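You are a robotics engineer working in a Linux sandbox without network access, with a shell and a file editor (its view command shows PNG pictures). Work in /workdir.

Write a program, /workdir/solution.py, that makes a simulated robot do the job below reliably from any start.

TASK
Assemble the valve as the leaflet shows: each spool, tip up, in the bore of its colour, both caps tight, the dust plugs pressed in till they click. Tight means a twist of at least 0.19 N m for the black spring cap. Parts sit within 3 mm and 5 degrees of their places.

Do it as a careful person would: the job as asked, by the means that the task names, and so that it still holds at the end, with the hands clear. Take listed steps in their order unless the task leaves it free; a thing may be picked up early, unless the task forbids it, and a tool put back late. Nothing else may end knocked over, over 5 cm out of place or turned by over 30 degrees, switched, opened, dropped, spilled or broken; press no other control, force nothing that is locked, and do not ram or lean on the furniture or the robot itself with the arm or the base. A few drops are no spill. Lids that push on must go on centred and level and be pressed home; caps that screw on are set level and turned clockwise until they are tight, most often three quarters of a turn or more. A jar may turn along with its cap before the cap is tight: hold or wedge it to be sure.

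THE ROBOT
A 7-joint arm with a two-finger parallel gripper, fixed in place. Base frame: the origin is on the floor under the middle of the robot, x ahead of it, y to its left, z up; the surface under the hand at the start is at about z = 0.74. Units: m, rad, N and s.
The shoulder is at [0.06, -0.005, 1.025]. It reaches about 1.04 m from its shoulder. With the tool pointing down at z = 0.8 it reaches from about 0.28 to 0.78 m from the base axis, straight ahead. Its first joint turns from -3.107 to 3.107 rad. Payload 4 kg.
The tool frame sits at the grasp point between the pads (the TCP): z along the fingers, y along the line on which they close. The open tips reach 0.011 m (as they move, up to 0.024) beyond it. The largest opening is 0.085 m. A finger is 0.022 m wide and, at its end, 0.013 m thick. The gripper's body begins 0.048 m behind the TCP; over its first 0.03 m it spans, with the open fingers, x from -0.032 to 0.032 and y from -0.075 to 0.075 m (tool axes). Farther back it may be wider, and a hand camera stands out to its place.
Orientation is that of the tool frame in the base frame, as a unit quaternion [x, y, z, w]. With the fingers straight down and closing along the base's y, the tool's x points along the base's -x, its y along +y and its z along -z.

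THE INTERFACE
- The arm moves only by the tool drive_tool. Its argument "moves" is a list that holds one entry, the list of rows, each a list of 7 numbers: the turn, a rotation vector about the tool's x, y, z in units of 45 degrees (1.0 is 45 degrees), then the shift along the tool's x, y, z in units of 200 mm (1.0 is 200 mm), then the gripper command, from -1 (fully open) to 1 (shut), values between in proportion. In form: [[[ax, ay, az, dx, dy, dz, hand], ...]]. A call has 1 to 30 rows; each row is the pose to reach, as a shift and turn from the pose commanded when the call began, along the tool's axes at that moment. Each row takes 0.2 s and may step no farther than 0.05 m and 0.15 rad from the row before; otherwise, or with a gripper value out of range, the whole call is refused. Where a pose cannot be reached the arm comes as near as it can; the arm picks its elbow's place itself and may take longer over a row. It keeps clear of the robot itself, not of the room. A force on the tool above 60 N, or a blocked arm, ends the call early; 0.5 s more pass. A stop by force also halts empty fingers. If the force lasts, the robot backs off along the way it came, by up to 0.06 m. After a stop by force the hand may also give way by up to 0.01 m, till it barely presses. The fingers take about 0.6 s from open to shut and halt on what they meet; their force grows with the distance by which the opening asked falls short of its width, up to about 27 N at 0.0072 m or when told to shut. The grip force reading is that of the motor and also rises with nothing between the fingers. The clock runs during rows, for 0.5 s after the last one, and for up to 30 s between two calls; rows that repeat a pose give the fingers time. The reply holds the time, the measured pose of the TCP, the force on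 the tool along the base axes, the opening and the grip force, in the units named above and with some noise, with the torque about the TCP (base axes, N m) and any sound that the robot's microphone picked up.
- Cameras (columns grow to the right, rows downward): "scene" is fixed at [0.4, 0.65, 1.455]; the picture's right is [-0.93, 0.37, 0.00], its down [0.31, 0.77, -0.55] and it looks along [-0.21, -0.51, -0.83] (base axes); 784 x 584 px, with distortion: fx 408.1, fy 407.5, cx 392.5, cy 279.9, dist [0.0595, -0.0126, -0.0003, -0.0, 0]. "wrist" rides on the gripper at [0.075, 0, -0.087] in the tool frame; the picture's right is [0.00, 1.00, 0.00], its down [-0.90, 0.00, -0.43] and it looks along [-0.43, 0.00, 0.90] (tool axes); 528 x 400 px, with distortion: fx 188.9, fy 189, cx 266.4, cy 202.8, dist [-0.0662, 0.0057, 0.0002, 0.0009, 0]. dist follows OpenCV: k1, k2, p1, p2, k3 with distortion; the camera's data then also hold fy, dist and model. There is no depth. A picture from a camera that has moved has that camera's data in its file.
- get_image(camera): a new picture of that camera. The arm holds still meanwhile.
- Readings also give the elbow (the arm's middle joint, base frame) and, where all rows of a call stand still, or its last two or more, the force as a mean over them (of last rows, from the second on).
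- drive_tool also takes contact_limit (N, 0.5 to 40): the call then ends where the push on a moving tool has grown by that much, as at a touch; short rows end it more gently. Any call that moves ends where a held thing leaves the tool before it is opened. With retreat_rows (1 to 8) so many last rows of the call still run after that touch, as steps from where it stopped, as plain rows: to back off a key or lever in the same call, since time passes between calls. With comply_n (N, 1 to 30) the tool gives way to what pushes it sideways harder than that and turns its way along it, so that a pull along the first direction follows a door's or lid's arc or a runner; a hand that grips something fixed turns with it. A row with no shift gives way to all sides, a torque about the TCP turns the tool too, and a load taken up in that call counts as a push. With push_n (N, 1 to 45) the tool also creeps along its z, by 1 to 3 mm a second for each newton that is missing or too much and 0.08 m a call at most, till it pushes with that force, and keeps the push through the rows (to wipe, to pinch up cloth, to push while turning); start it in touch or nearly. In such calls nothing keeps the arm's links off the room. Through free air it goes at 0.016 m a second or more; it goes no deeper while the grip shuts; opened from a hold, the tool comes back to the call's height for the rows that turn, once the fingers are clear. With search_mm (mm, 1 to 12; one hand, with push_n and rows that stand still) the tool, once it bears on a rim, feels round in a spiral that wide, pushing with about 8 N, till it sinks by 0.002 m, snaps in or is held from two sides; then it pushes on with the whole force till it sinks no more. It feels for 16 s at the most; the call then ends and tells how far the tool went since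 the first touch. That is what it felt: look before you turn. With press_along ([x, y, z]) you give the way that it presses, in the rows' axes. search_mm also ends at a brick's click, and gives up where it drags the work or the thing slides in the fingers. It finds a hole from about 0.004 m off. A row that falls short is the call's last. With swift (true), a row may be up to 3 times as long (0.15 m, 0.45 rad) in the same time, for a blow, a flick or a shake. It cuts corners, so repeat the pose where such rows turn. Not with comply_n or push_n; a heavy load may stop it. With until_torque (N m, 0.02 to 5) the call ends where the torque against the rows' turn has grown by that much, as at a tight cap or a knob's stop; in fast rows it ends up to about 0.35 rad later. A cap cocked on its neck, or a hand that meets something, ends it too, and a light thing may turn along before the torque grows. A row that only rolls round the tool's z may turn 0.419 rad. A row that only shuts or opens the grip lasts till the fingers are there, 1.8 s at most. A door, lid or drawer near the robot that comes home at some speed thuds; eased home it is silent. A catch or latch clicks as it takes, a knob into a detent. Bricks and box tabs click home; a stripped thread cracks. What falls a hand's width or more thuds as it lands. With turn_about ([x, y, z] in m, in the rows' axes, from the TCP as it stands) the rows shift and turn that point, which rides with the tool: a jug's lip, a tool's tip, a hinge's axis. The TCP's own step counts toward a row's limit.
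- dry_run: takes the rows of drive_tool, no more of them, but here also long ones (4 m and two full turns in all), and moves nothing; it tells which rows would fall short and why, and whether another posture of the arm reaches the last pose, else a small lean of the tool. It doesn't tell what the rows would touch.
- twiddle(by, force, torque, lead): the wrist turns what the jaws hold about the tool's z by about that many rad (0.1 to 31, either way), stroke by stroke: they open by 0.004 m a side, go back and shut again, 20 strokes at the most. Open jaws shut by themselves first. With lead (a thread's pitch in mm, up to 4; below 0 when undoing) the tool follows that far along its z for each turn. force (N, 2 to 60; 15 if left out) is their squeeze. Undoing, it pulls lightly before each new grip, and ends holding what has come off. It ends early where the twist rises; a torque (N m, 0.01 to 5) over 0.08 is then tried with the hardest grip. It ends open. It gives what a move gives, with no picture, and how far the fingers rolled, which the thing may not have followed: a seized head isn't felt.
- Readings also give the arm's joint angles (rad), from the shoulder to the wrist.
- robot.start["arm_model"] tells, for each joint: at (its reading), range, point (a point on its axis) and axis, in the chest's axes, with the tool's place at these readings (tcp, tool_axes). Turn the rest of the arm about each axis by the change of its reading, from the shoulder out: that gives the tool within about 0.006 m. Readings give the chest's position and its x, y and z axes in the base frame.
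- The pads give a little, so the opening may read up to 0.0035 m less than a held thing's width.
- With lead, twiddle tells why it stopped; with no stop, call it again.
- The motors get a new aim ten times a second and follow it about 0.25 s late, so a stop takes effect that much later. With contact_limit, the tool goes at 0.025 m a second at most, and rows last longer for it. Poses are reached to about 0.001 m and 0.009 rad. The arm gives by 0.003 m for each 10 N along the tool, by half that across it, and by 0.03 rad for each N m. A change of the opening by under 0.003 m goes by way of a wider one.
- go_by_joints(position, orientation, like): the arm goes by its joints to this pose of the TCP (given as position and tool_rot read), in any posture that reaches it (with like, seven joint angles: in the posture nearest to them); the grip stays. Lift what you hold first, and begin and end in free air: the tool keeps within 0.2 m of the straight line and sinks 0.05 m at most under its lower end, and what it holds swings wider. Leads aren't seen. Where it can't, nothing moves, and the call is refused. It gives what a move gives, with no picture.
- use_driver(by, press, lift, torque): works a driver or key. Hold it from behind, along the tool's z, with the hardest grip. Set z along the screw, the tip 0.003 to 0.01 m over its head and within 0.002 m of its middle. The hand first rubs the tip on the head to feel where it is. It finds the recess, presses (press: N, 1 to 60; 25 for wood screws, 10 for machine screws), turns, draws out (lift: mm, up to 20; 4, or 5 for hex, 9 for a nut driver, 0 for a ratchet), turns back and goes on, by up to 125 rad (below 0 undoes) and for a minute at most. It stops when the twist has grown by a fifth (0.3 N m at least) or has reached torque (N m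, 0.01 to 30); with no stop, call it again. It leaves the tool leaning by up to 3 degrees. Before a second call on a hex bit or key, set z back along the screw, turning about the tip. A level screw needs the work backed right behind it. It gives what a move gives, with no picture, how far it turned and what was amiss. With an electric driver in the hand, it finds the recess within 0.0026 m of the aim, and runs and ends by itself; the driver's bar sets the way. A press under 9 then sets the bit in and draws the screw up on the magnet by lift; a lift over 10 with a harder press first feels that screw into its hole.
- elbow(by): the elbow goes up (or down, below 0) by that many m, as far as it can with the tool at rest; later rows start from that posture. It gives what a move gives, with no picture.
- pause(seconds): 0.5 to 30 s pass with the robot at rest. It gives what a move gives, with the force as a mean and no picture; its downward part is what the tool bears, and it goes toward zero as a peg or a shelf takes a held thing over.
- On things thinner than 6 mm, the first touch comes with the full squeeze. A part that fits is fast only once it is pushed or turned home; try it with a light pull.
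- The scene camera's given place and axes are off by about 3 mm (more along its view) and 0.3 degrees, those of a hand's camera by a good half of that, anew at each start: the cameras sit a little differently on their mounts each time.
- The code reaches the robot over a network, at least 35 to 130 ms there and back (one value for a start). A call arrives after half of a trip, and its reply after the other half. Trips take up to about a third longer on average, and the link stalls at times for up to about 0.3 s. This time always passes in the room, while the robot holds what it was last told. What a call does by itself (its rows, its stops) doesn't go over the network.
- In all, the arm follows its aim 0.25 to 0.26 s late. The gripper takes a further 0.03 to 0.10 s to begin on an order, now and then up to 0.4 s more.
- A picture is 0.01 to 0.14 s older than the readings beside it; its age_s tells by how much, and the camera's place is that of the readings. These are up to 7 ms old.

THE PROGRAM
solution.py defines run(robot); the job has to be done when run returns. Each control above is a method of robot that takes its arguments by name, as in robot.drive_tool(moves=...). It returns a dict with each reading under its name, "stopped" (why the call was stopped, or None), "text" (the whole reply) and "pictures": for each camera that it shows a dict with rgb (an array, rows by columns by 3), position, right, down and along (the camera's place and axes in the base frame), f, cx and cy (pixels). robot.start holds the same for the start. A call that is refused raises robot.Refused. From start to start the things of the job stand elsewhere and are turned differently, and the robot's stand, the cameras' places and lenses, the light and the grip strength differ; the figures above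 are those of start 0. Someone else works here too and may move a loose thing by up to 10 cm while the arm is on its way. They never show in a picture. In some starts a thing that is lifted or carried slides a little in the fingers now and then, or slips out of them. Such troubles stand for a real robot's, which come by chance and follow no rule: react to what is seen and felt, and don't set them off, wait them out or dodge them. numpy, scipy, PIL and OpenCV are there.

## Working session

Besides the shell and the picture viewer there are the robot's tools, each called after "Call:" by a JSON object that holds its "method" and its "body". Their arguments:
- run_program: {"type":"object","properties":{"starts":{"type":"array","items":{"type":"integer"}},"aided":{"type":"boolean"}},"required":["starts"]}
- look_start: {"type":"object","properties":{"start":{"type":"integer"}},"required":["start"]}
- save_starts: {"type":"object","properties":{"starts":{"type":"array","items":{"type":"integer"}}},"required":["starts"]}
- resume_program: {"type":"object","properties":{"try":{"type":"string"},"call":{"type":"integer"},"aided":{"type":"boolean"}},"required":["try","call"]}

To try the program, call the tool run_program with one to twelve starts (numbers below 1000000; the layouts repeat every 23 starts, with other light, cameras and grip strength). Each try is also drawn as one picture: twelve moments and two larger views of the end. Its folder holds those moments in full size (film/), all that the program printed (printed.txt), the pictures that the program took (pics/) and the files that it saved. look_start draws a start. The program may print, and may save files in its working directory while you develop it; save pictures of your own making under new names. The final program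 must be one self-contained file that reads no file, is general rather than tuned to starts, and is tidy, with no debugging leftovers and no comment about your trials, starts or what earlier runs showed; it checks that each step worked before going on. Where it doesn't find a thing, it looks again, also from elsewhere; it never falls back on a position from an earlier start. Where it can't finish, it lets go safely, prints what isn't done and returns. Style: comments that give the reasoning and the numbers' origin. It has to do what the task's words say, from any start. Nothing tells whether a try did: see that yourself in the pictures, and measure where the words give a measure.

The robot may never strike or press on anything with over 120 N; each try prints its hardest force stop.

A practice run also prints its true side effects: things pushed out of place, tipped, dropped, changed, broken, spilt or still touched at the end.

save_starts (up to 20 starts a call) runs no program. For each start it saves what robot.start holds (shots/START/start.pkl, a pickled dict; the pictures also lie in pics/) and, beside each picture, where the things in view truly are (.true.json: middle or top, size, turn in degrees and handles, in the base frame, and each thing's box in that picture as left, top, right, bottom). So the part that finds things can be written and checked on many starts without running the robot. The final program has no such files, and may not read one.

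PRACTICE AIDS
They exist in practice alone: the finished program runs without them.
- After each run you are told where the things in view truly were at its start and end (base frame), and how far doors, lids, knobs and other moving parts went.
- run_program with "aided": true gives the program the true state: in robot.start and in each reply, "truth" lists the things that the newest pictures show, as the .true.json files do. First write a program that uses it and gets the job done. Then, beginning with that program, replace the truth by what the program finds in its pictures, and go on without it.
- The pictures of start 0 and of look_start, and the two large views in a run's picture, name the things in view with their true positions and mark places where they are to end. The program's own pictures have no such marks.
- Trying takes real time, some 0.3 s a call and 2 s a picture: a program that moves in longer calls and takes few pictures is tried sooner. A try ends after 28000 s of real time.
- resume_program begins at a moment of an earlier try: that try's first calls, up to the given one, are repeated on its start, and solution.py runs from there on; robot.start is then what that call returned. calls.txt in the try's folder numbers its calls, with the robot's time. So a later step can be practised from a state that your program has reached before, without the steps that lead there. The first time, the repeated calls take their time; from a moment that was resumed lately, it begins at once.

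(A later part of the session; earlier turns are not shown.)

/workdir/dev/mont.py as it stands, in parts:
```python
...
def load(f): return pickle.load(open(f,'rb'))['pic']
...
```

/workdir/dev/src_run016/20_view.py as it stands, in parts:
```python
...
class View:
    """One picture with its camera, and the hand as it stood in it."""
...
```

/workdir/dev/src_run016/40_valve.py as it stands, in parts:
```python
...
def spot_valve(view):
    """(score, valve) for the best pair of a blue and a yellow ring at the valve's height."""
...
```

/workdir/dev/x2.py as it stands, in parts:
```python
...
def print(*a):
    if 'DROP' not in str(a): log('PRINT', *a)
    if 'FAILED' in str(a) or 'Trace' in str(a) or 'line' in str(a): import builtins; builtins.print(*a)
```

```bash
cd /workdir && cat > dev/t20.py <<'EOF'
import pickle,glob,json,numpy as np
np.set_printoptions(suppress=True,precision=2,linewidth=200)
exec(''.join(open(f).read() for f in sorted(glob.glob('src/*.py'))))
rows=[]
for s in sorted(glob.glob('shots/*/start.pkl'),key=lambda s:(int(s.split('/')[1])%23,int(s.split('/')[1]))):
    n=int(s.split('/')[1]); d=pickle.load(open(s,'rb'))
    r=[spot_valve(View(p)) for p in d['pictures'].values()]
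    sc,v=max(r,key=lambda f:f[0])
    q=np.array(d['joint angles'])
    print(n%23,n,np.array(d['position']),q,'FLIP' if q[1]<0 or q[5]<0 else '', [round(float(x[0]),2) for x in r],v and (v.middle[:2]*1e3).round(),v and round(np.degrees(v.yaw)))
EOF
python3 dev/t20.py
```

```text
0 0 [0.42 0.19 1.08] [ 0.07  0.27 -0.56  1.46  0.15  1.45  2.51]  [0.41, 0.38] [442. 402.] -45
0 23 [0.44 0.12 1.07] [-0.46  0.42 -1.14  1.5   0.38  1.46  2.45]  [0.29, 0.33] [446. 402.] -45
0 46 [0.02 0.38 1.06] [ 1.67  0.17 -0.02  1.62  0.    1.34  1.45]  [0.38, 0.09] [448. 404.] -45
0 69 [0.12 0.44 1.07] [ 1.54  0.33  0.16  1.38 -0.05  1.44  1.77]  [0.36, 0.18] [442. 401.] -46
0 92 [0.27 0.37 1.07] [ 1.04  0.28 -0.02  1.45  0.01  1.41  2.08]  [0.07, 0.28] [440. 402.] -45
1 1 [0.16 0.41 1.05] [1.34 0.28 0.   1.5  0.   1.35 1.81]  [0.28, 0.13] [338. 579.] -46
1 24 [0.43 0.16 1.09] [-0.35  0.41 -1.12  1.43  0.36  1.53  2.39]  [0.34, 0.26] [337. 575.] -45
1 47 [0.18 0.33 1.12] [1.2  0.09 0.   1.53 0.   1.52 1.94]  [0.36, 0.18] [340. 578.] -45
1 70 [-0.13  0.44  1.03] [ 1.61  0.48 -0.58  1.35  0.26  1.38  0.95]  [0.43, 0.03] [344. 579.] -46
1 93 [0.29 0.35 1.06] [ 0.96  0.28 -0.03  1.49  0.01  1.37  2.15]  [0.41, 0.4] [336. 579.] -46
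2 2 [0.35 0.3  1.06] [ 0.73  0.26 -0.1   1.51  0.03  1.37  2.31]  [0.41, 0.35] [443. 470.] -44
2 25 [0.11 0.36 1.11] [ 1.42  0.12 -0.02  1.52  0.    1.5   1.7 ]  [0.35, 0.13] [444. 470.] -45
2 48 [0.12 0.43 1.09] [ 1.44  0.29  0.03  1.36 -0.01  1.49  1.73]  [0.34, 0.15] [443. 472.] -44
2 71 [0.05 0.46 1.04] [ 1.57  0.37 -0.02  1.44  0.01  1.34  1.55]  [0.42, 0.11] [443. 471.] -45
2 94 [0.33 0.32 1.02] [ 0.86  0.29 -0.    1.6   0.    1.26  2.28]  [0.32, 0.21] [448. 472.] -45
3 3 [0.45 0.24 1.07] [ 0.3   0.38 -0.38  1.32  0.14  1.46  2.48]  [0.17, 0.05] [644.  16.] -90
3 26 [0.43 0.25 1.06] [ 0.3   0.36 -0.43  1.4   0.15  1.41  2.42]  [0.11, 0.06] [649.  21.] -91
3 49 [ 0.46 -0.02  1.08] [ 2.16 -0.77  1.37  1.54  0.76  1.73  2.42] FLIP [0.13, 0.33] [648.  20.] -90
3 72 [0.44 0.21 1.06] [ 0.13  0.36 -0.55  1.42  0.19  1.42  2.46]  [0.22, 0.12] [650.  16.] -90
3 95 [0.45 0.1  1.13] [-0.54  0.46 -1.3   1.34  0.44  1.66  2.46]  [0.27, 0.24] [648.  25.] -90
4 4 [0.11 0.42 1.05] [1.44 0.28 0.   1.52 0.   1.34 1.7 ]  [0.23, 0.14] [511. 331.] -45
4 27 [0.43 0.02 1.07] [ 2.14 -0.62  1.42  1.64  0.61  1.6   2.41] FLIP [0.32, 0.32] [520. 334.] -45
4 50 [0.48 0.26 1.06] [ 0.31  0.47 -0.41  1.24  0.18  1.46  2.44]  [0.29, 0.32] [514. 333.] -46
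4 73 [0.32 0.35 1.02] [ 0.87  0.34 -0.09  1.53  0.03  1.27  2.18]  [0.32, 0.27] [520. 328.] -45
4 96 [0.28 0.35 1.07] [ 0.97  0.25 -0.06  1.5   0.02  1.4   2.11]  [0.25, 0.22] [513. 331.] -45
5 5 [0.29 0.24 1.12] [ 0.78  0.04 -0.02  1.56  0.    1.54  2.34]  [0.3, 0.18] [604. 166.] -90
5 28 [0.31 0.34 1.06] [ 0.94  0.27 -0.01  1.49  0.    1.38  2.19]  [0.2, 0.05] [596. 167.] -90
5 51 [0.45 0.1  1.13] [-0.37  0.31 -0.89  1.34  0.24  1.6   2.66]  [0.28, 0.31] [602. 170.] -90
5 74 [0.46 0.03 1.05] [-0.69  0.42 -1.11  1.57  0.38  1.38  2.69]  [0.32, 0.22] [598. 172.] -90
5 97 [ 0.51 -0.19  1.02] [-0.01  0.49  0.66  1.38 -0.3   1.36 -2.47]  [0.2, 0.24] [602. 171.] -90
6 6 [ 0.41 -0.13  1.1 ] [ 0.13  0.16  0.58  1.53 -0.09  1.48 -2.68]  [0.16, 0.3] [500. 167.] -90
6 29 [ 0.42 -0.04  1.08] [-2.31 -0.67 -1.33  1.58 -0.66  1.71 -2.21] FLIP [0.09, 0.37] [501. 173.] -91
6 52 [0.48 0.06 1.06] [-0.55  0.46 -1.06  1.48  0.4   1.44  2.62]  [0.17, 0.4] [502. 170.] -90
6 75 [ 0.47 -0.    1.04] [ 2.22 -0.77  1.46  1.6   0.76  1.62  2.38] FLIP [0.23, 0.36] [500. 170.] -90
6 98 [0.44 0.32 1.06] [ 0.69  0.45 -0.04  1.23  0.02  1.46  2.42]  [0.17, 0.39] [500. 168.] -90
7 7 [0.26 0.38 1.09] [ 1.07  0.28 -0.01  1.38  0.    1.49  2.06]  [0.25, 0.34] [304. 544.] -45
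7 30 [0.19 0.42 1.09] [ 1.27  0.3   0.01  1.36 -0.    1.47  1.88]  [0.25, 0.31] [304. 544.] -45
7 53 [0.25 0.39 1.05] [ 1.11  0.3  -0.02  1.48  0.01  1.37  2.01]  [0.29, 0.42] [305. 544.] -44
7 76 [0.43 0.16 1.03] [-0.09  0.32 -0.65  1.61  0.2   1.28  2.55]  [0.27, 0.06] [308. 544.] -45
7 99 [0.36 0.25 1.1 ] [ 0.45  0.2  -0.3   1.47  0.06  1.48  2.4 ]  [0.36, 0.35] [302. 544.] -45
8 8 [0.28 0.34 1.07] [ 0.95  0.24 -0.05  1.5   0.01  1.41  2.14]  [0.16, 0.32] [412. 438.] -45
8 31 [0.43 0.17 1.11] [ 0.01  0.26 -0.57  1.38  0.14  1.54  2.57]  [0.1, 0.38] [409. 439.] -45
8 54 [0.46 0.04 1.09] [-0.76  0.61 -1.53  1.45  0.61  1.65  2.43]  [0.34, 0.36] [408. 441.] -46
8 77 [0.43 0.   1.12] [ 2.12 -0.59  1.4   1.5   0.59  1.72  2.48] FLIP [0.27, 0.29] [410. 440.] -45
9 9 [ 0.52 -0.16  1.04] [ 0.1   0.49  0.73  1.35 -0.32  1.42 -2.53]  [0.12, 0.27] [600. 120.] -90
9 32 [ 0.48 -0.08  1.02] [ 0.67  0.63  1.47  1.6  -0.63  1.49 -2.3 ]  [0.16, 0.21] [601. 122.] -91
9 55 [0.39 0.24 1.12] [ 0.55  0.23 -0.12  1.36  0.03  1.55  2.48]  [0.15, 0.12] [602. 124.] -90
9 78 [ 0.47 -0.28  1.05] [-0.28  0.47  0.53  1.28 -0.23  1.45 -2.35]  [0.26, 0.19] [594. 124.] -90
10 10 [ 0.45 -0.09  1.11] [ 0.03  0.21  0.33  1.43 -0.07  1.52 -2.85]  [0.11, 0.29] [518. 261.] -46
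10 33 [ 0.52 -0.11  1.05] [ 0.24  0.46  0.76  1.35 -0.32  1.45 -2.63]  [0.37, 0.3] [514. 263.] -46
10 56 [0.52 0.14 1.1 ] [-0.12  0.49 -0.76  1.16  0.33  1.61  2.58]  [0.14, 0.34] [516. 262.] -45
10 79 [0.36 0.29 1.04] [ 0.66  0.27 -0.14  1.56  0.04  1.31  2.34]  [0.26, 0.32] [518. 262.] -45
11 11 [0.46 0.06 1.03] [-0.62  0.45 -1.12  1.61  0.41  1.35  2.59]  [0.27, 0.1] [ 652. -180.] -90
11 34 [ 0.46 -0.    1.09] [ 2.22 -0.74  1.38  1.5   0.74  1.75  2.4 ] FLIP [0.2, 0.15] [ 653. -179.] -91
11 57 [0.44 0.14 1.05] [-0.4   0.42 -1.09  1.55  0.37  1.4   2.42]  [0.16, 0.18] [ 648. -178.] -90
11 80 [0.38 0.02 1.13] [ 1.83 -0.4   1.29  1.62  0.38  1.63  2.6 ] FLIP [0.23, 0.04] [ 653. -177.] -91
12 12 [0.15 0.39 1.12] [ 1.37  0.21  0.04  1.38 -0.01  1.55  1.82]  [0.38, 0.27] [304. 474.] -45
12 35 [0.44 0.14 1.11] [-0.43  0.43 -1.21  1.4   0.4   1.58  2.4 ]  [0.28, 0.37] [305. 474.] -44
12 58 [0.44 0.12 1.1 ] [-0.49  0.44 -1.23  1.41  0.41  1.57  2.44]  [0.39, 0.39] [308. 478.] -45
12 81 [0.4  0.17 1.06] [-0.15  0.24 -0.76  1.62  0.17  1.35  2.5 ]  [0.37, 0.35] [306. 470.] -45
13 13 [0.26 0.27 1.12] [ 0.93  0.06 -0.01  1.56  0.    1.52  2.2 ]  [0.37, 0.22] [446. 401.] -46
13 36 [0.3  0.22 1.12] [ 0.68  0.04 -0.06  1.59  0.    1.51  2.4 ]  [0.11, 0.22] [445. 404.] -44
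13 59 [0.15 0.43 1.03] [ 1.34  0.34 -0.03  1.49  0.01  1.31  1.77]  [0.4, 0.2] [446. 406.] -45
13 82 [0.23 0.4  1.03] [ 1.14  0.32 -0.04  1.54  0.01  1.28  1.95]  [0.37, 0.25] [446. 402.] -45
14 14 [0.38 0.26 1.12] [ 0.55  0.24 -0.15  1.36  0.04  1.55  2.44]  [0.12, 0.35] [412. 437.] -46
14 37 [0.22 0.37 1.08] [ 1.13  0.23 -0.03  1.48  0.01  1.43  1.98]  [0.09, 0.25] [412. 437.] -46
14 60 [0.44 0.14 1.08] [-0.41  0.41 -1.13  1.47  0.37  1.49  2.42]  [0.29, 0.36] [409. 443.] -45
14 83 [0.36 0.29 1.02] [ 0.66  0.28 -0.15  1.6   0.04  1.26  2.33]  [0.41, 0.45] [410. 438.] -45
15 15 [0.18 0.42 1.03] [ 1.29  0.33 -0.01  1.51  0.    1.3   1.84]  [0.1, 0.27] [339. 510.] -44
15 38 [0.23 0.37 1.07] [ 1.12  0.24 -0.03  1.51  0.01  1.4   1.99]  [0.1, 0.37] [340. 509.] -46
15 61 [0.24 0.35 1.02] [ 1.07  0.23 -0.04  1.68  0.01  1.24  2.03]  [0.43, 0.32] [335. 512.] -44
15 84 [0.29 0.23 1.12] [ 0.76  0.04 -0.02  1.58  0.    1.52  2.36]  [0.29, 0.26] [336. 503.] -46
16 16 [0.42 0.1  1.05] [-0.67  0.43 -1.34  1.65  0.43  1.4   2.41]  [0.38, 0.04] [406. 579.] -46
16 39 [0.12 0.36 1.13] [ 1.39  0.11 -0.01  1.48  0.    1.55  1.74]  [0.35, 0.05] [412. 580.] -45
16 62 [0.03 0.45 1.06] [ 1.68  0.35  0.06  1.38 -0.02  1.41  1.52]  [0.33, 0.12] [410. 578.] -45
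16 85 [0.28 0.37 1.1 ] [ 1.03  0.27  0.01  1.37 -0.    1.5   2.12]  [0.37, 0.22] [412. 577.] -46
17 17 [0.41 0.22 1.11] [ 0.3   0.26 -0.35  1.37  0.09  1.52  2.5 ]  [0.09, 0.32] [446. 474.] -45
17 40 [ 0.54 -0.08  1.03] [ 0.27  0.49  0.73  1.37 -0.32  1.4  -2.69]  [0.38, 0.04] [450. 477.] -46
17 63 [0.45 0.09 1.06] [-0.53  0.43 -1.14  1.54  0.39  1.43  2.52]  [0.37, 0.37] [444. 470.] -45
17 86 [ 0.46 -0.04  1.1 ] [ 2.13 -0.74  1.35  1.47  0.75  1.79  2.48] FLIP [0.08, 0.17] [442. 471.] -46
18 18 [ 0.43 -0.18  1.07] [ 0.09  0.26  0.72  1.54 -0.17  1.41 -2.5 ]  [0.24, 0.15] [648. 116.] -90
18 41 [ 0.4  -0.23  1.11] [-0.27  0.23  0.44  1.4  -0.1   1.53 -2.43]  [0.22, 0.17] [655. 119.] -91
18 64 [0.39 0.16 1.09] [-0.12  0.18 -0.7   1.55  0.12  1.46  2.56]  [0.21, 0.22] [652. 122.] -90
18 87 [0.41 0.35 1.09] [ 0.79  0.43  0.02  1.15 -0.01  1.56  2.37]  [0.18, 0.04] [655. 125.] -91
19 19 [ 0.46 -0.03  1.04] [ 2.18 -0.9   1.3   1.64  0.87  1.73  2.31] FLIP [0.33, 0.29] [ 508. -344.] -135
19 42 [0.43 0.15 1.04] [-0.34  0.41 -1.06  1.57  0.37  1.37  2.39]  [0.23, 0.2] [ 508. -338.] -135
19 65 [ 0.45 -0.11  1.08] [ 0.08  0.23  0.48  1.5  -0.11  1.44 -2.74]  [0.24, 0.32] [ 512. -340.] -135
19 88 [ 0.21 -0.41  1.03] [-1.22  0.32  0.    1.52 -0.    1.3  -1.92]  [0.41, 0.18] [ 508. -338.] -135
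20 20 [0.45 0.13 1.03] [-0.32  0.41 -0.95  1.56  0.34  1.34  2.48]  [0.36, 0.05] [372. 545.] -46
20 43 [0.44 0.14 1.08] [-0.39  0.41 -1.12  1.47  0.37  1.49  2.41]  [0.35, 0.3] [376. 544.] -45
20 66 [0.04 0.37 1.08] [ 1.61  0.15 -0.01  1.58  0.    1.4   1.53]  [0.36, 0.08] [376. 551.] -46
20 89 [0.07 0.37 1.11] [ 1.53  0.13 -0.02  1.51  0.    1.5   1.59]  [0.38, 0.04] [370. 541.] -46
21 21 [ 0.43 -0.08  1.11] [ 0.25  0.15  0.57  1.52 -0.08  1.5  -2.82]  [0.31, 0.22] [ 511. -412.] -136
21 44 [ 0.15 -0.34  1.1 ] [-1.31  0.1   0.    1.57  0.    1.47 -1.83]  [0.24, 0.16] [ 511. -406.] -136
21 67 [ 0.15 -0.34  1.11] [-1.3   0.1   0.01  1.55 -0.    1.49 -1.83]  [0.32, 0.17] [ 505. -411.] -135
21 90 [ 0.11 -0.36  1.1 ] [-1.44  0.12  0.01  1.55  0.    1.47 -1.7 ]  [0.26, 0.1] [ 508. -411.] -134
22 22 [ 0.5  -0.04  1.04] [-0.82  0.86 -1.62  1.45  0.86  1.69  2.45]  [0.26, 0.26] [652. 221.] -90
22 45 [ 0.42 -0.08  1.08] [ 0.33  0.16  0.66  1.59 -0.1   1.42 -2.8 ]  [0.11, 0.15] [652. 223.] -90
22 68 [0.44 0.21 1.05] [ 0.09  0.38 -0.61  1.44  0.22  1.39  2.43]  [0.07, 0.23] [656. 220.] -90
22 91 [ 0.39 -0.24  1.11] [-0.28  0.23  0.45  1.4  -0.1   1.53 -2.42]  [0.26, 0.19] [647. 218.] -91
```

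```bash
cd /workdir && python3 dev/ep.py 021 37 | cut -c1-1500 | head -30; for s in 23 29 31 33 35; do echo == $s; python3 dev/ep.py 021 $s | cut -c1-420; done
```

```text
38 BLUE SPOOL: DROP[311 495 997] seek (T9 326,634,751 t90) found[pool 281 653 751 L m0.74] found[ring 301 697 740 U m0.97] 95take(pool,lean0,room6) PARK (T14 -19,591,791 t90) 148take(pool,lean-45,room32) PARK (T17 -19,590,829 t0) 195take(pool,lean0,room72) FIT (T22 381,466,811 t0)

240 YELLOW SPOOL: DROP[439 407 958] seek (T25 492,226,751 t90) found[pool 538 207 751 L m0.72] found[ cap 580 175 740 U m0.98] 276take(pool,lean0,room9) PARK (T30 560,10,791 t90) 328take(pool,lean-45,room25) PARK (T33 558,13,830 t1) 371take(pool,lean0,room102) FIT (T38 438,409,811 t0)

758 SPRING CAP: DROP[516 279 948] seek (T65 742,46,762 t90) found[ cap 764 28 761 L m0.88] 796take( cap,lean-45,room34) PARK (T70 559,12,806 t1) 841take( cap,lean0,room69) FIT (T74 438,409,858 t0)

986 DUST PLUG: DROP[333 431 933] seek (T77 133,460,750 t100) found[plug 124 451 752 L m0.93] 1041take(plug,lean0,room15) FIT (T82 336,431,862 t0)

1081 DUST PLUG: DROP[369 396 904] seek (T86 367,336,750 t100) found[plug 357 342 752 L m0.95] 1119take(plug,lean2,room8) PARK (T91 174,399,790 t91) 1161take(plug,lean41,room14) PARK (T94 205,396,792 t87) 1206take(plug,lean35,room3) PARK 1247take(plug,lean35,room3) PARK 1285take(plug,lean35,room3) no 1290take(plug,lean2,room32) PARK 1336take(plug,lean0,room14) PARK 1373take(plug,lean0,room14) PARK seek 1425take(plug,lean0,room15) PARK 1464take(plug,lean0,room15) PARK 1502take(plug,lean0,room14) PARK 1541take(plug,lean0,room15) PARK 1579take(plug,lean0,room15) PARK 1619take(plug,lean0,room14) PARK 1658take(plug,lean0,room15) PARK 1695take(plug,lean0,room14) PARK seek 1748take(plug,lean0,room12) PARK 1786take(plug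,lean0,room14) PARK 1824take(plug,lean0,room15) PARK 1866take(plug,lean0,room14) PARK 1906take(plug,lean0,room14) PARK 1950take(plug,lean0,room14) PARK 1991take(plug,lean0,room15) PARK 2026take(plug,lean0,room15) PARK seek 2077take(plug,lean0,room11) PARK 2116take(plug,lean0,room14) PARK 2156take(plug,lean0,room15) PARK 2196take(plug,lean0,room16) PARK 2237take(plug,lean0,room16) PARK 2277take(plug,lean0,room15) PARK 2317take(plug,lean0,room14) PARK 2356take(plug,lean0,room14) no seek 2376take(plug,lean2,room9) PARK 2417take(plug,lean0,room15) PARK 2454take(plug,lean0,room16) PARK 2491take(plug,lean0,room14) PARK 2528take(plug,lean0,room15) PARK 2564take(plug,lean0,room14) PARK 2603take(plug,lean0,room15) PARK 2642take(plug,lean0,room15) PARK seek 2695take(plug,lean0,ro

3328 DUST PLUG: PARK PARK PARK PARK PARK PARK PARK PARK PARK PARK PARK PARK PARK PARK PARK PARK PARK PARK PARK PARK PARK PARK PARK PARK PARK PARK PARK PARK PARK PARK PARK PARK PARK PARK PARK PARK PARK PARK PARK PARK PARK PARK PARK PARK PARK PARK PARK PARK PARK PARK PARK PARK PARK PARK PARK PARK PARK PARK PARK PARK PARK PARK PARK FAILED
== 23

42 BLUE SPOOL: DROP[356 533 997] seek found[pool 308 610 753 U m0.94] 90take(pool,lean0,room21) FIT (T15 416,430,811 t0)

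128 YELLOW SPOOL: DROP[475 375 967] seek (T18 705,222,751 t90) found[pool 753 234 751 L m0.76] found[ cap 446 516 740 U m0.95] 163take(pool,lean0,room12) PARK (T23 597,-23,791 t90) 210take(pool,lean-45,room32) PARK (T26 595,-23,830 t0) 252take(pool,lean0,room102) !it_slipped_out_of_the_fingers') seek found[pool 599 -22 740 U m0.97] 304take(pool,lean0,room103) FIT (T40 473,374,811 t0)

364 WIPER RING: DROP[415 424 912] seek (T43 338,472,744 t180) found[ring 337 471 740 U m0.72] 403take(ring,lean0,room5) FIT (T49 417,430,839 t180)

561 SPRING CAP: DROP[439 494 946] seek (T64 447,606,767 t180) found[ cap 446 605 795 U m0.83] 596take( cap,lean0,room41) FIT !it_slipped_out_of_the_fingers') seek found[ cap 366 237 740 U m0.97] 635take( cap,lean0,room41) FIT (T75 416,431,858 t0)
== 29

46 BLUE SPOOL: DROP[501 233 998] seek (T9 413,311,751 t90) found[pool 448 275 751 L m0.72] 97take(pool,lean-45,room32) PARK !the_arm_didn't_get_to_its_place_(it PARK (T14 537,-134,830 t0) 158take(pool,lean0,room90) FIT (T19 499,210,811 t0)

202 YELLOW SPOOL: DROP[503 153 998] seek (T22 453,319,751 t90) found[pool 476 274 751 L m0.71] 240take(pool,lean35,room6) PARK !the_arm_didn't_get_to_its_place_(it PARK (T27 535,-154,832 t0) 300take(pool,lean0,room104) FIT (T32 499,130,811 t0)

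426 SPRING: DROP[496 209 916] seek (T43 454,230,840 t0) found[ring 454 229 825 U m0.80] 469take(ring,lean0,room6) FIT (T49 500,210,859 t0)

683 SPRING CAP: DROP[360 -125 944] seek (T60 655,-542,22 t90) seek !!_choose_Lost('it_is_nowhere_in_sig seek seek !!_choose_Lost('it_is_nowhere_in_sig FAILED

1048 DUST PLUG: DROP[442 168 884] seek (T102 365,202,750 t100) found[plug 354 194 752 L m0.97] 1090take(plug,lean0,room62) FIT (T107 441,169,862 t0)

1133 DUST PLUG: PARK PARK PARK DROP[440 119 891] seek (T120 434,135,837 t0) found[plug 434 134 825 U m0.92] 1302take(plug,lean0,room7) FIT (T125 440,122,862 t0)
== 31

38 BLUE SPOOL: DROP[380 465 962] seek (T9 596,499,751 t90) found[pool 582 450 751 L m0.75] 89take(pool,lean-7,room11) PARK (T14 558,12,793 t90) 136take(pool,lean45,room14) PARK (T17 562,13,830 t0) 176take(pool,lean0,room102) !it_slipped_out_of_the_fingers') seek found[pool 558 12 740 U m1.00] 228take(pool,lean0,room101) FIT (T30 381,466,811 t0)

290 YELLOW SPOOL: DROP[349 700 954] seek (T35 340,682,825 t0) found[pool 348 688 753 U m0.98] 326take(pool,lean-14,room56) no 330take(pool,lean-14,room78) FIT (T42 438,409,811 t0)

532 SPRING CAP: DROP[333 323 946] seek (T63 281,284,762 t90) found[ cap 305 272 761 L m0.63] 569take( cap,lean0,room69) FIT (T69 381,466,859 t0)
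== 33

44 BLUE SPOOL: DROP[441 420 999] seek found[pool 441 420 753 U m0.92] 95take(pool,lean0,room20) FIT (T15 487,289,811 t0)

239 SPRING: DROP[487 289 914] seek (T30 594,253,754 t90) found[ring 600 239 754 L m0.55] 277take(ring,lean0,room8) FIT (T36 487,290,859 t0)

317 SPRING: 317SWEEP PARK !it_slipped_out_of_the_fingers') seek (T42 362,253,754 t90) found[ring 364 238 754 L m0.68] 406take(ring,lean45,room9) PARK (T47 251,458,795 t0) 452take(ring,lean0,room48) FIT (T51 543,233,859 t0)

492 SPRING CAP: DROP[480 268 947] seek (T54 -22,-454,22 t90) seek 649take( cap,lean0,room22) FIT (T75 487,289,858 t0)

803 SPRING CAP: !!_choose_Lost('it_is_nowhere_in_sig seek seek !!_choose_Lost('it_is_nowhere_in_sig seek seek !!_choose_Lost('it_is_nowhere_in_sig FAILED

1148 DUST PLUG: DROP[438 249 885] seek (T123 312,266,750 t100) found[plug 306 276 752 L m1.00] 1192take(plug,lean0,room9) FIT (T128 440,253,863 t0)

1276 DUST PLUG: PARK DROP[437 282 932] seek (T141 370,388,750 t100) found[plug 375 377 752 L m0.96] 1380take(plug,lean2,room7) PARK (T146 250,456,792 t91) 1424take(plug,lean45,room14) PARK !it_slipped_out_of_the_fingers') seek (T149 224,486,750 t100) found[plug 216 495 752 L m0.98] 1466take(plug,lean45,room13) PARK !it_slipped_out_of_the_fingers') seek found[plug 248 452 765 U m0.96] 1514take(plug,lean45,room21) PARK
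== 35

265 SPRING: DROP[258 349 926] seek (T32 314,335,755 t180) found[ring 314 336 740 U m0.91] 300take(ring,lean-7,room9) FIT (T38 331,445,859 t180)

340 SPRING CAP: DROP[318 524 946] seek (T41 306,673,762 t90) found[ cap 299 701 761 L m0.83] 376take( cap,lean0,room59) FIT (T47 275,501,859 t0)
```

```bash
cd /workdir && python3 - <<'EOF'
import pickle,glob,numpy as np
np.set_printoptions(suppress=True,precision=2,linewidth=200)
import sys
class Dummy: pass
for run in ('015','017','020','021'):
  for d in sorted(glob.glob(f'runs/{run}_start*')):
    Q=[]
    for f in sorted(glob.glob(d+'/[0-9]*.pkl')):
        p=pickle.load(open(f,'rb')); Q.append(p['r']['joint angles'])
    if not Q: continue
    Q=np.array(Q); print(d,len(Q),'q1',Q[:,0].min().round(2),Q[:,0].max().round(2),'q2min',Q[:,1].min().round(2),'|q3|',np.abs(Q[:,2]).max().round(2),'last',Q[-1])
EOF
```

```text
runs/015_start0 61 q1 0.03 1.33 q2min 0.13 |q3| 0.78 last [ 0.97  0.7  -0.67  1.05  0.44  1.47 -0.75]
runs/015_start1 55 q1 0.39 1.69 q2min 0.37 |q3| 0.67 last [ 0.95  0.74 -0.25  1.19  0.18  1.23 -0.12]
runs/015_start10 52 q1 -0.21 0.74 q2min 0.11 |q3| 0.9 last [ 0.34  0.53 -0.09  1.57  0.05  1.04 -0.03]
runs/015_start11 56 q1 -1.65 -0.04 q2min 0.32 |q3| 0.84 last [-0.49  0.74 -0.17  1.18  0.12  1.23 -0.07]
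runs/015_start2 53 q1 0.4 1.45 q2min 0.23 |q3| 0.42 last [ 0.73  0.67 -0.15  1.32  0.1   1.16 -0.06]
runs/015_start3 59 q1 -0.61 0.63 q2min 0.18 |q3| 0.72 last [-0.05  0.64  0.01  1.39 -0.01  1.12  0.02]
runs/015_start4 53 q1 -0.05 1.33 q2min 0.15 |q3| 0.85 last [ 0.45  0.61 -0.11  1.43  0.08  1.11 -0.05]
runs/015_start5 55 q1 -0.37 0.92 q2min 0.19 |q3| 0.74 last [ 0.21  0.56 -0.07  1.51  0.04  1.07 -0.02]
runs/015_start7 58 q1 0.26 1.85 q2min 0.26 |q3| 0.62 last [ 0.93  0.64 -0.3   1.41  0.2   1.12 -0.15]
runs/015_start9 55 q1 -0.33 1.29 q2min 0.14 |q3| 0.62 last [ 0.1   0.53 -0.06  1.55  0.03  1.06 -0.01]
runs/017_start0 60 q1 -0.31 1.52 q2min 0.13 |q3| 0.79 last [ 1.51  0.87 -0.15  0.75  0.12  1.52 -1.61]
runs/017_start1 95 q1 0.38 1.82 q2min 0.33 |q3| 0.78 last [ 0.92  0.75 -0.31  1.2   0.23  1.23 -0.14]
runs/017_start12 137 q1 -0.94 1.94 q2min 0.11 |q3| 1.23 last [ 1.15  0.48  0.18  1.65 -0.1   1.01  0.11]
runs/017_start13 49 q1 -0.16 1.63 q2min 0.12 |q3| 0.81 last [ 1.51  0.88 -0.16  0.74  0.13  1.53 -1.62]
runs/017_start14 250 q1 0.04 2.75 q2min 0.13 |q3| 1.18 last [ 0.5   1.12 -0.44  0.51  0.4   1.51 -0.11]
runs/017_start15 109 q1 -0.08 1.71 q2min 0.18 |q3| 1.12 last [ 1.68  1.09 -0.15  0.29  0.14  1.77 -1.72]
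runs/017_start17 82 q1 -0.25 1.77 q2min 0.24 |q3| 0.77 last [ 0.72  0.67 -0.16  1.31  0.1   1.17 -0.07]
runs/017_start19 85 q1 0.55 3.01 q2min -1.29 |q3| 2.71 last [ 1.97 -0.64  2.49  1.53  0.41  1.12 -0.29]
runs/017_start20 45 q1 0.06 1.67 q2min 0.29 |q3| 0.63 last [ 1.65  1.08  0.    0.3  -0.    1.76 -1.65]
runs/017_start21 86 q1 -2.22 0.0 q2min 0.23 |q3| 0.86 last [-0.69  0.66  0.24  1.33 -0.16  1.17  0.13]
runs/017_start6 100 q1 -1.03 1.04 q2min -0.01 |q3| 0.86 last [ 0.46  0.36  0.2   1.85 -0.08  0.94  0.1 ]
runs/017_start8 89 q1 -0.38 1.48 q2min 0.13 |q3| 0.79 last [ 1.2   0.72 -0.36  0.93  0.27  1.49 -0.7 ]
runs/020_start10 60 q1 -0.27 1.19 q2min 0.08 |q3| 0.85 last [ 0.36  0.53 -0.05  1.56  0.03  1.05 -0.02]
runs/020_start11 61 q1 -1.63 0.33 q2min 0.29 |q3| 0.79 last [-0.43  0.74 -0.04  1.18  0.03  1.23 -0.01]
runs/020_start13 64 q1 0.22 1.64 q2min 0.13 |q3| 0.82 last [ 0.59  0.57 -0.19  1.51  0.12  1.07 -0.09]
runs/020_start14 68 q1 0.3 1.74 q2min 0.14 |q3| 0.62 last [ 0.7   0.57 -0.18  1.5   0.11  1.08 -0.09]
runs/020_start22 65 q1 -0.34 0.79 q2min 0.33 |q3| 0.41 last [ 0.29  0.7  -0.05  1.25  0.04  1.19 -0.02]
runs/021_start23 102 q1 -1.03 1.87 q2min 0.13 |q3| 0.85 last [ 0.6   0.57 -0.18  1.51  0.11  1.08 -0.08]
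runs/021_start25 41 q1 -0.01 1.61 q2min 0.24 |q3| 0.66 last [ 1.61  1.08  0.33  0.3  -0.29  1.77 -1.5 ]
runs/021_start27 2 q1 2.74 3.02 q2min -0.83 |q3| 2.4 last [ 2.74 -0.27  2.09  1.98  0.26  0.8   0.02]
runs/021_start29 127 q1 -3.06 -1.09 q2min -1.79 |q3| 2.79 last [-2.37 -0.44 -2.42  1.84 -0.33  1.    0.41]
runs/021_start31 89 q1 -0.75 1.84 q2min 0.14 |q3| 0.67 last [ 0.68  0.54 -0.21  1.55  0.13  1.01 -0.1 ]
runs/021_start33 168 q1 -0.35 1.87 q2min 0.08 |q3| 1.1 last [ 0.25  0.54 -0.22  1.56  0.14  1.06 -0.11]
runs/021_start35 67 q1 0.34 1.7 q2min 0.12 |q3| 0.83 last [ 0.85  0.5  -0.27  1.64  0.15  1.02 -0.13]
runs/021_start37 482 q1 -0.3 2.69 q2min 0.13 |q3| 0.99 last [ 1.28  0.58 -0.01  2.02  0.29  0.45 -1.1 ]
```

```bash
cd /workdir && cat dev/raw.sh; awk '$1>=1115 && $1<=1420' runs/021_start37/log.txt | grep -v -E "^ *[0-9.]+ +d[0-9]+ |lower|is_home" | cut -c1-230
```

```text
#!/bin/bash
awk -v a=$3 -v b=$4 '$1>=a && $1<=b' /workdir/runs/$(printf %03d $((10#$1)))_start$2/log.txt | sed -E "s/\{'push_n.*\} / PUSH /; s/\{'contact_limit': ([0-9.]+)\}/cl\1/; s/ +/ /g; s/stopped in row/row/; s/\[ /[/g; s/([0-9]{3})\.[0-9]* /\1 /g" | grep -v ">> \(choose\|lower\|follow\|is_home\|let_go\|fetch\)\|-> True\|!! fetch\|choose ->" | cut -c1-${5:-150}
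1118.8    pic 88
1118.8    found <dust plug [357.48 342.46 752.04] ax[ 835.85 -526.19] m0.95 s1.92>
1118.8 >> fetch  dust plug
1118.8 >> choose  dust plug
1118.8    plan_grip -> <grip [388.66 322.83 764.83] sw-77 lean50.0 op27 room-15.2>
1118.8    plan_grip -> <grip [142.21 467.81 765.43] sw-38 lean2.5 op37 room8.4>
1118.8    choose -> (<dust plug [124.34 451.74 752.04] ax[734.53 660.29] m0.91 s1.00>,<grip [142.21 467.81 765.43] sw-38 lean2.5 op37 room8.4>)
1118.8 >> take  <dust plug [124.34 451.74 752.04] ax[734.53 660.29] m0.91 s1.00> <grip [142.21 467.81 765.43] sw-38 lean2.5 op37 room8.4>
1128.8    pic 89
1128.8    examine -> <dust plug [124.11 451.9  752.04] ax[736.31 658.31] m0.93 s1.00>
1134.6    pic 90
1134.6    examine -> <dust plug [124.53 451.73 752.04] ax[721.5  674.52] m1.00 s1.00>
1142.8    take -> True
1142.8 >> park 
1142.8    plan_parking -> <grip [180.9  403.75 767.68] sw-29 lean-6.5 op33 room52.3>
1151.3 >> follow_slide 
1151.3    pic 91
1156.6 >> let_go  0.0330
1160.9    let_go -> <dust plug [165.44 388.74 749.92] ax[716.44 697.65] m0.00 s0.00>
1160.9 >> choose  dust plug
1160.9    plan_grip -> <grip [388.66 322.83 764.83] sw-77 lean50.0 op27 room-15.2>
1160.9    plan_grip -> <grip [189.48 412.15 767.31] sw-29 lean41.0 op37 room14.7>
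1160.9    choose -> (<dust plug [165.44 388.74 750.5 ] ax[716.44 697.65] m0.00 s0.00>,<grip [189.48 412.15 767.31] sw-29 lean41.0 op37 room14.7>)
1160.9 >> take  <dust plug [165.44 388.74 750.5 ] ax[716.44 697.65] m0.00 s0.00> <grip [189.48 412.15 767.31] sw-29 lean41.0 op37 room14.7>
1168.4    pic 92
1168.4    examine -> <dust plug [167.52 388.83 750.5 ] ax[677.1  735.89] m0.93 s1.00>
1174.1    pic 93
1174.1    examine -> <dust plug [167.75 389.39 752.04] ax[667.09 728.37] m0.95 s1.00>
1186.4    take -> True
1186.4 >> park 
1186.4    plan_parking -> <grip [196.75 413.79 771.55] sw43 lean31.9 op33 room14.4>
1197.0 >> follow_slide 
1197.0    pic 94
1197.0    SLID [-0.22 -0.   -0.35]
1201.5 >> let_go  0.0330
1205.9    let_go -> <dust plug [210.27 386.5  750.88] ax[-429.98  902.99] m0.00 s0.00>
1205.9 >> choose  dust plug
1205.9    plan_grip -> <grip [388.66 322.83 764.83] sw-77 lean50.0 op27 room-15.2>
1205.9    plan_grip -> <grip [196.77 414.85 767.99] sw44 lean35.0 op37 room3.9>
1205.9    choose -> (<dust plug [210.27 386.5  750.48] ax[-429.98  902.99] m0.00 s0.00>,<grip [196.77 414.85 767.99] sw44 lean35.0 op37 room3.9>)
1205.9 >> take  <dust plug [210.27 386.5  750.48] ax[-429.98  902.99] m0.00 s0.00> <grip [196.77 414.85 767.99] sw44 lean35.0 op37 room3.9>
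1205.9 elbow {'by': 0.3} | None | out of reach, approached as far as the arm can: row 1 [0.1963, 0.4124, 0.9207]
1212.9    pic 95
1212.9    examine -> <dust plug [206.89 388.08 752.04] ax[-389.34  907.71] m0.96 s1.00>
1220.4    pic 96
1220.4    examine -> <dust plug [206.79 387.88 752.04] ax[-397.95  903.97] m1.00 s1.00>
1230.5    take -> True
1230.5 >> park 
1230.5    plan_parking -> <grip [197.2  412.85 773.41] sw43 lean25.9 op33 room29.9>
1237.2 >> follow_slide 
1237.2    pic 97
1237.2    SLID [-0.3   0.   -0.63]
1242.1 >> let_go  0.0330
1246.8    let_go -> <dust plug [209.59 385.51 750.98] ax[-428.17  903.72] m0.00 s0.00>
1246.8 >> choose  dust plug
1246.8    plan_grip -> <grip [388.66 322.83 764.83] sw-77 lean50.0 op27 room-15.2>
1246.8    plan_grip -> <grip [196.15 413.89 768.  ] sw43 lean35.0 op37 room3.9>
1246.8    choose -> (<dust plug [209.59 385.51 750.47] ax[-428.17  903.72] m0.00 s0.00>,<grip [196.15 413.89 768.  ] sw43 lean35.0 op37 room3.9>)
1246.8 >> take  <dust plug [209.59 385.51 750.47] ax[-428.17  903.72] m0.00 s0.00> <grip [196.15 413.89 768.  ] sw43 lean35.0 op37 room3.9>
1251.5    pic 98
1251.5    examine -> <dust plug [206.41 388.74 750.47] ax[-396.54  918.04] m0.91 s1.00>
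1258.6    pic 99
1258.6    examine -> <dust plug [206.27 388.71 752.04] ax[-386.14  909.08] m1.00 s1.00>
1269.2    take -> True
1269.2 >> park 
1269.2    plan_parking -> <grip [197.36 412.51 772.95] sw43 lean25.8 op33 room29.6>
1275.9 >> follow_slide 
1275.9    pic 100
1275.9    SLID [-0.34  0.   -0.7 ]
1280.4 >> let_go  0.0330
1284.7    let_go -> <dust plug [210.38 386.01 751.55] ax[-428.54  903.44] m0.00 s0.00>
1284.7 >> choose  dust plug
1284.7    plan_grip -> <grip [388.66 322.83 764.83] sw-77 lean50.0 op27 room-15.2>
1284.7    plan_grip -> <grip [196.93 414.38 767.93] sw43 lean35.0 op37 room3.8>
1284.7    choose -> (<dust plug [210.38 386.01 750.51] ax[-428.54  903.44] m0.00 s0.00>,<grip [196.93 414.38 767.93] sw43 lean35.0 op37 room3.8>)
1284.7 >> take  <dust plug [210.38 386.01 750.51] ax[-428.54  903.44] m0.00 s0.00> <grip [196.93 414.38 767.93] sw43 lean35.0 op37 room3.8>
1289.6    pic 101
1289.6    examine -> <dust plug [210.2  392.35 752.04] ax[-427.13  890.55] m0.96 s1.00>
1289.6    take -> False
1289.6 >> choose  dust plug
1289.6    plan_grip -> <grip [388.66 322.83 764.83] sw-77 lean50.0 op27 room-15.2>
1289.6    plan_grip -> <grip [199.81 414.02 765.43] sw44 lean2.5 op37 room32.7>
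1289.6    choose -> (<dust plug [210.2  392.35 752.04] ax[-427.13  890.55] m0.96 s1.00>,<grip [199.81 414.02 765.43] sw44 lean2.5 op37 room32.7>)
1289.6 >> take  <dust plug [210.2  392.35 752.04] ax[-427.13  890.55] m0.96 s1.00> <grip [199.81 414.02 765.43] sw44 lean2.5 op37 room32.7>
1296.3    pic 102
1296.3    examine -> <dust plug [209.72 392.09 752.04] ax[-412.35  897.5 ] m0.91 s1.00>
1303.9    pic 103
1303.9    examine -> <dust plug [209.71 391.81 752.04] ax[-421.09  893.43] m0.98 s1.00>
1315.1    take -> True
1315.1 >> park 
1315.1    plan_parking -> <grip [212.95 401.76 767.81] sw-44 lean-6.7 op33 room32.0>
1326.2 >> follow_slide 
1326.2    pic 104
1331.5 >> let_go  0.0330
1335.8    let_go -> <dust plug [193.37 392.53 750.52] ax[903.76 428.02] m0.00 s0.00>
1335.8 >> choose  dust plug
1335.8    plan_grip -> <grip [388.66 322.83 764.83] sw-77 lean50.0 op27 room-15.2>
1335.8    plan_grip -> <grip [215.06 402.8  766.02] sw-44 lean0.0 op37 room14.6>
1335.8    choose -> (<dust plug [193.37 392.53 750.47] ax[903.76 428.02] m0.00 s0.00>,<grip [215.06 402.8  766.02] sw-44 lean0.0 op37 room14.6>)
1335.8 >> take  <dust plug [193.37 392.53 750.47] ax[903.76 428.02] m0.00 s0.00> <grip [215.06 402.8  766.02] sw-44 lean0.0 op37 room14.6>
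1340.2    pic 105
1340.2    examine -> <dust plug [196.31 392.44 752.04] ax[878.99 450.46] m0.98 s1.00>
1347.4    pic 106
1347.4    examine -> <dust plug [196.61 392.25 752.04] ax[872.76 462.4 ] m1.00 s1.00>
1356.7    take -> True
1356.7 >> park 
1356.7    plan_parking -> <grip [212.44 401.51 767.93] sw-44 lean-9.1 op33 room37.7>
1363.4 >> follow_slide 
1363.4    pic 107
1368.6 >> let_go  0.0330
1373.1    let_go -> <dust plug [193.06 391.4  748.92] ax[903.28 429.04] m0.00 s0.00>
1373.1 >> choose  dust plug
1373.1    plan_grip -> <grip [388.32 322.42 764.83] sw-78 lean50.0 op37 room-14.5>
1373.1    plan_grip -> <grip [214.74 401.69 766.01] sw-44 lean0.0 op37 room14.8>
1373.1    choose -> (<dust plug [193.06 391.4  750.48] ax[903.28 429.04] m0.00 s0.00>,<grip [214.74 401.69 766.01] sw-44 lean0.0 op37 room14.8>)
1373.1 >> take  <dust plug [193.06 391.4  750.48] ax[903.28 429.04] m0.00 s0.00> <grip [214.74 401.69 766.01] sw-44 lean0.0 op37 room14.8>
1377.9    pic 108
1377.9    examine -> <dust plug [192.55 394.3  752.04] ax[900.38 406.  ] m0.93 s1.00>
1384.3    pic 109
1384.3    examine -> <dust plug [192.32 394.43 752.04] ax[900.61 405.5 ] m1.00 s1.00>
1394.5    take -> True
1394.5 >> park 
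1394.5    plan_parking -> <grip [212.07 401.34 767.66] sw-44 lean-9.0 op33 room37.6>
1401.4 >> follow_slide 
1401.4    pic 110
1406.1 >> let_go  0.0330
1410.5    let_go -> <dust plug [192.11 392.47 750.06] ax[900.76 434.3 ] m0.00 s0.00>
1410.5 !! fetch Trouble("it couldn't be taken upright")
1410.5 PRINT dust plug: it couldn't be taken upright
1410.5 >> regroup  dust plug
1413.0 >> seek  dust plug
1417.4    pic 111
```

```bash
cd /workdir && dev/raw.sh 21 25 30 135 170 | grep -v " d[0-9]* "; cat dev/t17.py; cat dev/mont.py; cat dev/lib.py
```

```text
 31.9 pic 5
 31.9 elbow {'by': 0.3} | None | out of reach, approached as far as the arm can: row 1 [0.4343, 0.4966, 0.9028]
 38.3 pic 6
 38.3 >> match_readings (pic0,pic1,pic2,pic3,pic4,pic5,pic6)
 38.3 fit_valve -> (<valve [445 473.23] -44.81>,[1.28 -0.17 -0. -0.82 -2.05 -0.42],0.9396)
 38.3 fit_valve -> (<valve [445 473.22] -44.81>,[1.15 -0.21 -0.02 -1.04 -1.34 0.18],0.8043)
 38.3 fit_valve -> (<valve [445 473.17] -44.94>,[1.35 0.29 0.04 2.07 -2.67 1.56],0.9532)
 38.3 found <blue spool [316 679 752.7] ax[0. 0.] m0.95 s2.34>
 38.3 found <yellow spool [253 708 752.44] ax[0. -0.] m0.93 s2.00>
 38.3 found <pallet [285 693 740 ] ax[-0. 0.] m0.93 s3.16>
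 38.3 found <rack [499 215 740 ] ax[-0. 0.] m0.98 s4.38>
 38.3 found <wiper ring [428 584 740 ] ax[-0. -0.] m0.90 s5.13>
 38.3 found <wiper ring [173 542 740 ] ax[-0. 0.] m0.81 s4.55>
 38.3 found <spring [285 340 740 ] ax[0. 0.] m0.95 s4.88>
 38.3 found <spring [98.13 656 740 ] ax[0. 0.] m0.91 s2.39>
 38.3 found <dust plug [357 392 740 ] ax[0. 0.] m1.00 s5.46>
 38.3 found <dust plug [540 371 740 ] ax[-0. 0.] m1.00 s5.49>
 38.3 found <dust plug [555 444 740 ] ax[-0. -0.] m0.99 s5.55>
 38.3 found <spring cap [613 257 740 ] ax[-0. 0.] m0.98 s3.81>
 38.3 found <spring cap [539 545 740 ] ax[0. -0.] m0.98 s5.97>
 38.3 >> step blue spool (-0.0400,0.0000)
 38.3 plan_grip -> <grip [316 678 854.79] sw0 lean-7.0 op38 room22.3>
 38.3 >> take <blue spool [316 679 752.7] ax[0. 0.] m0.95 s2.34> <grip [316 678 854.79] sw0 lean-7.0 op38 room22.3>
 54.6 pic 7
 54.6 examine -> <blue spool [316 679 752 ] ax[0. 0.] m0.87 s1.00>
 57.4 pic 8
 57.4 examine -> <blue spool [316 679 752 ] ax[0. 0.] m0.88 s1.00>
 66.2 >> fit (-0.0400,0.0000)
 66.2 plan_placing -> <grip [416 500 863 ] sw0 lean-7.1 op32 room3.9>
 68.8 DROP 3 20 [331 654 997 ]
 68.8 !! fit Trouble('DROP')
 68.8 >> regroup blue spool
 71.6 >> seek blue spool
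 76.4 pic 9
 80.5 pic 10
 84.5 pic 11
 84.5 found <blue spool [309 684 789.73] ax[-316 -855.52] m0.56 s3.00>
 84.5 plan_grip -> <grip [289 631 779.23] sw-0 lean0.0 op38 room6.3>
 84.5 >> take <blue spool [309 684 789.73] ax[-316 -855.52] m0.56 s3.00> <grip [289 631 779.23] sw-0 lean0.0 op38 room6.3>
 92.2 pic 12
 92.2 examine -> <blue spool [309 684 789.73] ax[-316 -855.52] m0.56 s3.00>
 99.2 pic 13
 99.2 examine -> None
 99.2 missing ['blue spool']
 99.2 take -> False
 99.2 >> seek blue spool
 105 pic 14
 109 pic 15
 113 pic 16
 113 missing ['blue spool']
 124 pic 17
 127 pic 18
 127 missing ['blue spool']
# offline search on given pictures: t17.py run:start:pics kindname
exec(open('dev/lib.py').read())
KINDS={k.name:k for k in STOCK}
def things(v): return v.truth['things'] if isinstance(v.truth,dict) else v.truth
def bench_of(v):
    D=v.d; b=Bench(Valve(*D['valve'])); b.chart([mkview(f'{v.dir}/{i:03d}.pkl',D['mount']) for i in range(7)])
    b.loose=[Part(KINDS[a],f,c) for a,f,c in D['loose']]; b.fitted=[Part(KINDS[a],f,c) for a,f,c in D['fitted']]; return b
def fp(p): return f"{p.kind.name} mid{p.middle*1e3} tilt{np.degrees(np.arccos(p.axis[2].clip(-1,1))):.0f} az{np.degrees(np.arctan2(p.axis[1],p.axis[0])):.0f} m{p.match:.2f} s{p.seen:.2f}"
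if __name__=='__main__':
  for a in sys.argv[1:]:
    r,s,ns,kn=a.split(':'); V=[mkview(f'runs/{int(r):03d}_start{s}/{int(n):03d}.pkl') for n in ns.split(',')]; b=bench_of(V[-1])
    kind=[k for k in STOCK if kn in k.name][0]; b.loose=[p for p in b.loose if p.kind is not kind]; t=time.time()
    print(a,'truth',[(t['centre'],t['tilt'],t['yaw']) for t in things(V[-1]) if kind.colour in t['name'] and 'rack' not in t['name']])
    for place,yaw in b.candidates(V,kind)[:4]: print('  cand',place*1e3,fp(b.identify(V,kind,place,yaw)),'%.1fs'%(time.time()-t))
    if kind is CAP:
        b.search(V); p=[p for p in b.loose if p.kind is CAP and p.lying()]
        if p: t=time.time(); print(plan_sweep(p[0],b),time.time()-t)
import sys,pickle,cv2,numpy as np,glob
def load(f): return pickle.load(open(f,'rb'))['pic']
def mont(ims,cols,out):
    h=max(i.shape[0] for i in ims); w=max(i.shape[1] for i in ims)
    rows=(len(ims)+cols-1)//cols; M=np.zeros((rows*h,cols*w,3),np.uint8)
    for k,i in enumerate(ims): M[k//cols*h:k//cols*h+i.shape[0],k%cols*w:k%cols*w+i.shape[1]]=i
    cv2.imwrite(out,M)
if __name__=='__main__':
    out,cols,sc=sys.argv[1],int(sys.argv[2]),float(sys.argv[3]); crop=[int(x) for x in sys.argv[4].split(',')] if sys.argv[4]!='-' else None
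    ims=[]
    for f in sys.argv[5:]:
        im=load(f)['rgb'][:,:,::-1] if f.endswith('pkl') else cv2.imread(f)
        if crop: im=im[crop[1]:crop[3],crop[0]:crop[2]]
        im=cv2.resize(np.ascontiguousarray(im),None,fx=sc,fy=sc,interpolation=cv2.INTER_CUBIC)
        cv2.putText(im,f.split('/')[-1].rsplit('.',1)[0],(3,14),0,0.5,(0,255,255),1); ims.append(im)
    mont(ims,cols,out)
def plot(series,out,lim=3,marks=(),W=1600,H=500):
    im=np.full((H,W,3),255,np.uint8); n=len(series[0]); X=lambda i:int(30+i*(W-40)/n); Y=lambda v:int(H/2-v*H/2/lim)
    for g in np.linspace(-lim,lim,7): cv2.line(im,(0,Y(g)),(W,Y(g)),(200,200,200)); cv2.putText(im,f'{g:.1f}',(0,Y(g)),0,.4,(0,0,0))
    for k,(i,t) in enumerate(marks): cv2.line(im,(X(i-.5),0),(X(i-.5),H),(150,150,150)); cv2.putText(im,t,(X(i-.4),12+12*(k%3)),0,.4,(0,0,0))
    for s,c in zip(series,[(0,0,220),(0,150,0),(220,0,0),(0,0,0),(200,0,200)]):
        p=np.array([(X(i),Y(v)) for i,v in enumerate(s)]); cv2.polylines(im,[p],False,c,1,cv2.LINE_AA)
        for q in p: cv2.circle(im,tuple(int(x) for x in q),2,c,-1)
    cv2.imwrite(out,im)
import glob,pickle,sys,time,json
sys.path.insert(0,'/workdir/dev')
exec(''.join(open(f).read() for f in sorted(glob.glob('/workdir/src/*.py'))))
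from mont import mont
np.set_printoptions(suppress=True,precision=2,linewidth=200)
def mkview(f,mount=None):
    d=pickle.load(open(f,'rb')); r=d['r']; p=np.array(r['position']); R=Rotation.from_quat(r['tool_rot']).as_matrix()
    v=View(d['pic'],d.get('mount',mount) if mount is None else mount); v.hold(*d.get('tool',(p,R)),r['grip_width']); v.d=d; v.dir=f.rsplit('/',1)[0]; v.raw=d['pic']['rgb']; v.truth=d.get('truth') or r.get('truth'); v.tcp=p; v.R=R; v.r=r; return v
def crop(v,centre,half,sc,pts=(),text=''):
    c=np.round(centre).astype(int); im=cv2.copyMakeBorder(np.ascontiguousarray(v.raw[:,:,::-1]),300,300,300,300,0); c=np.clip(c,[half-300]*2,[828-half,700-half])
    im=cv2.resize(im[c[1]+300-half:c[1]+300+half,c[0]+300-half:c[0]+300+half],None,fx=sc,fy=sc,interpolation=cv2.INTER_CUBIC)
    for P,col in pts:
        for p in P:
            if np.all(np.isfinite(p)): cv2.circle(im,tuple(int(x*16) for x in (p-c+half+.5)*sc-.5),14,col,-1,cv2.LINE_AA,4)
    cv2.putText(im,text,(2,12),0,.4,(0,255,255)); return im
def drawpart(v,part,half=40,sc=4,text='',blockers=(),dots=True):
    pl,n=silhouette(v,part); px=v.project(pl); ok=v.shows(pl,blockers); o=v.edges(px,n,part.kind.colour,2)
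    return crop(v,px.mean(0),half,sc,[(px[ok],(255,255,0)),((px+o[:,None]*n)[ok],(255,0,255))] if dots else [],text)
```

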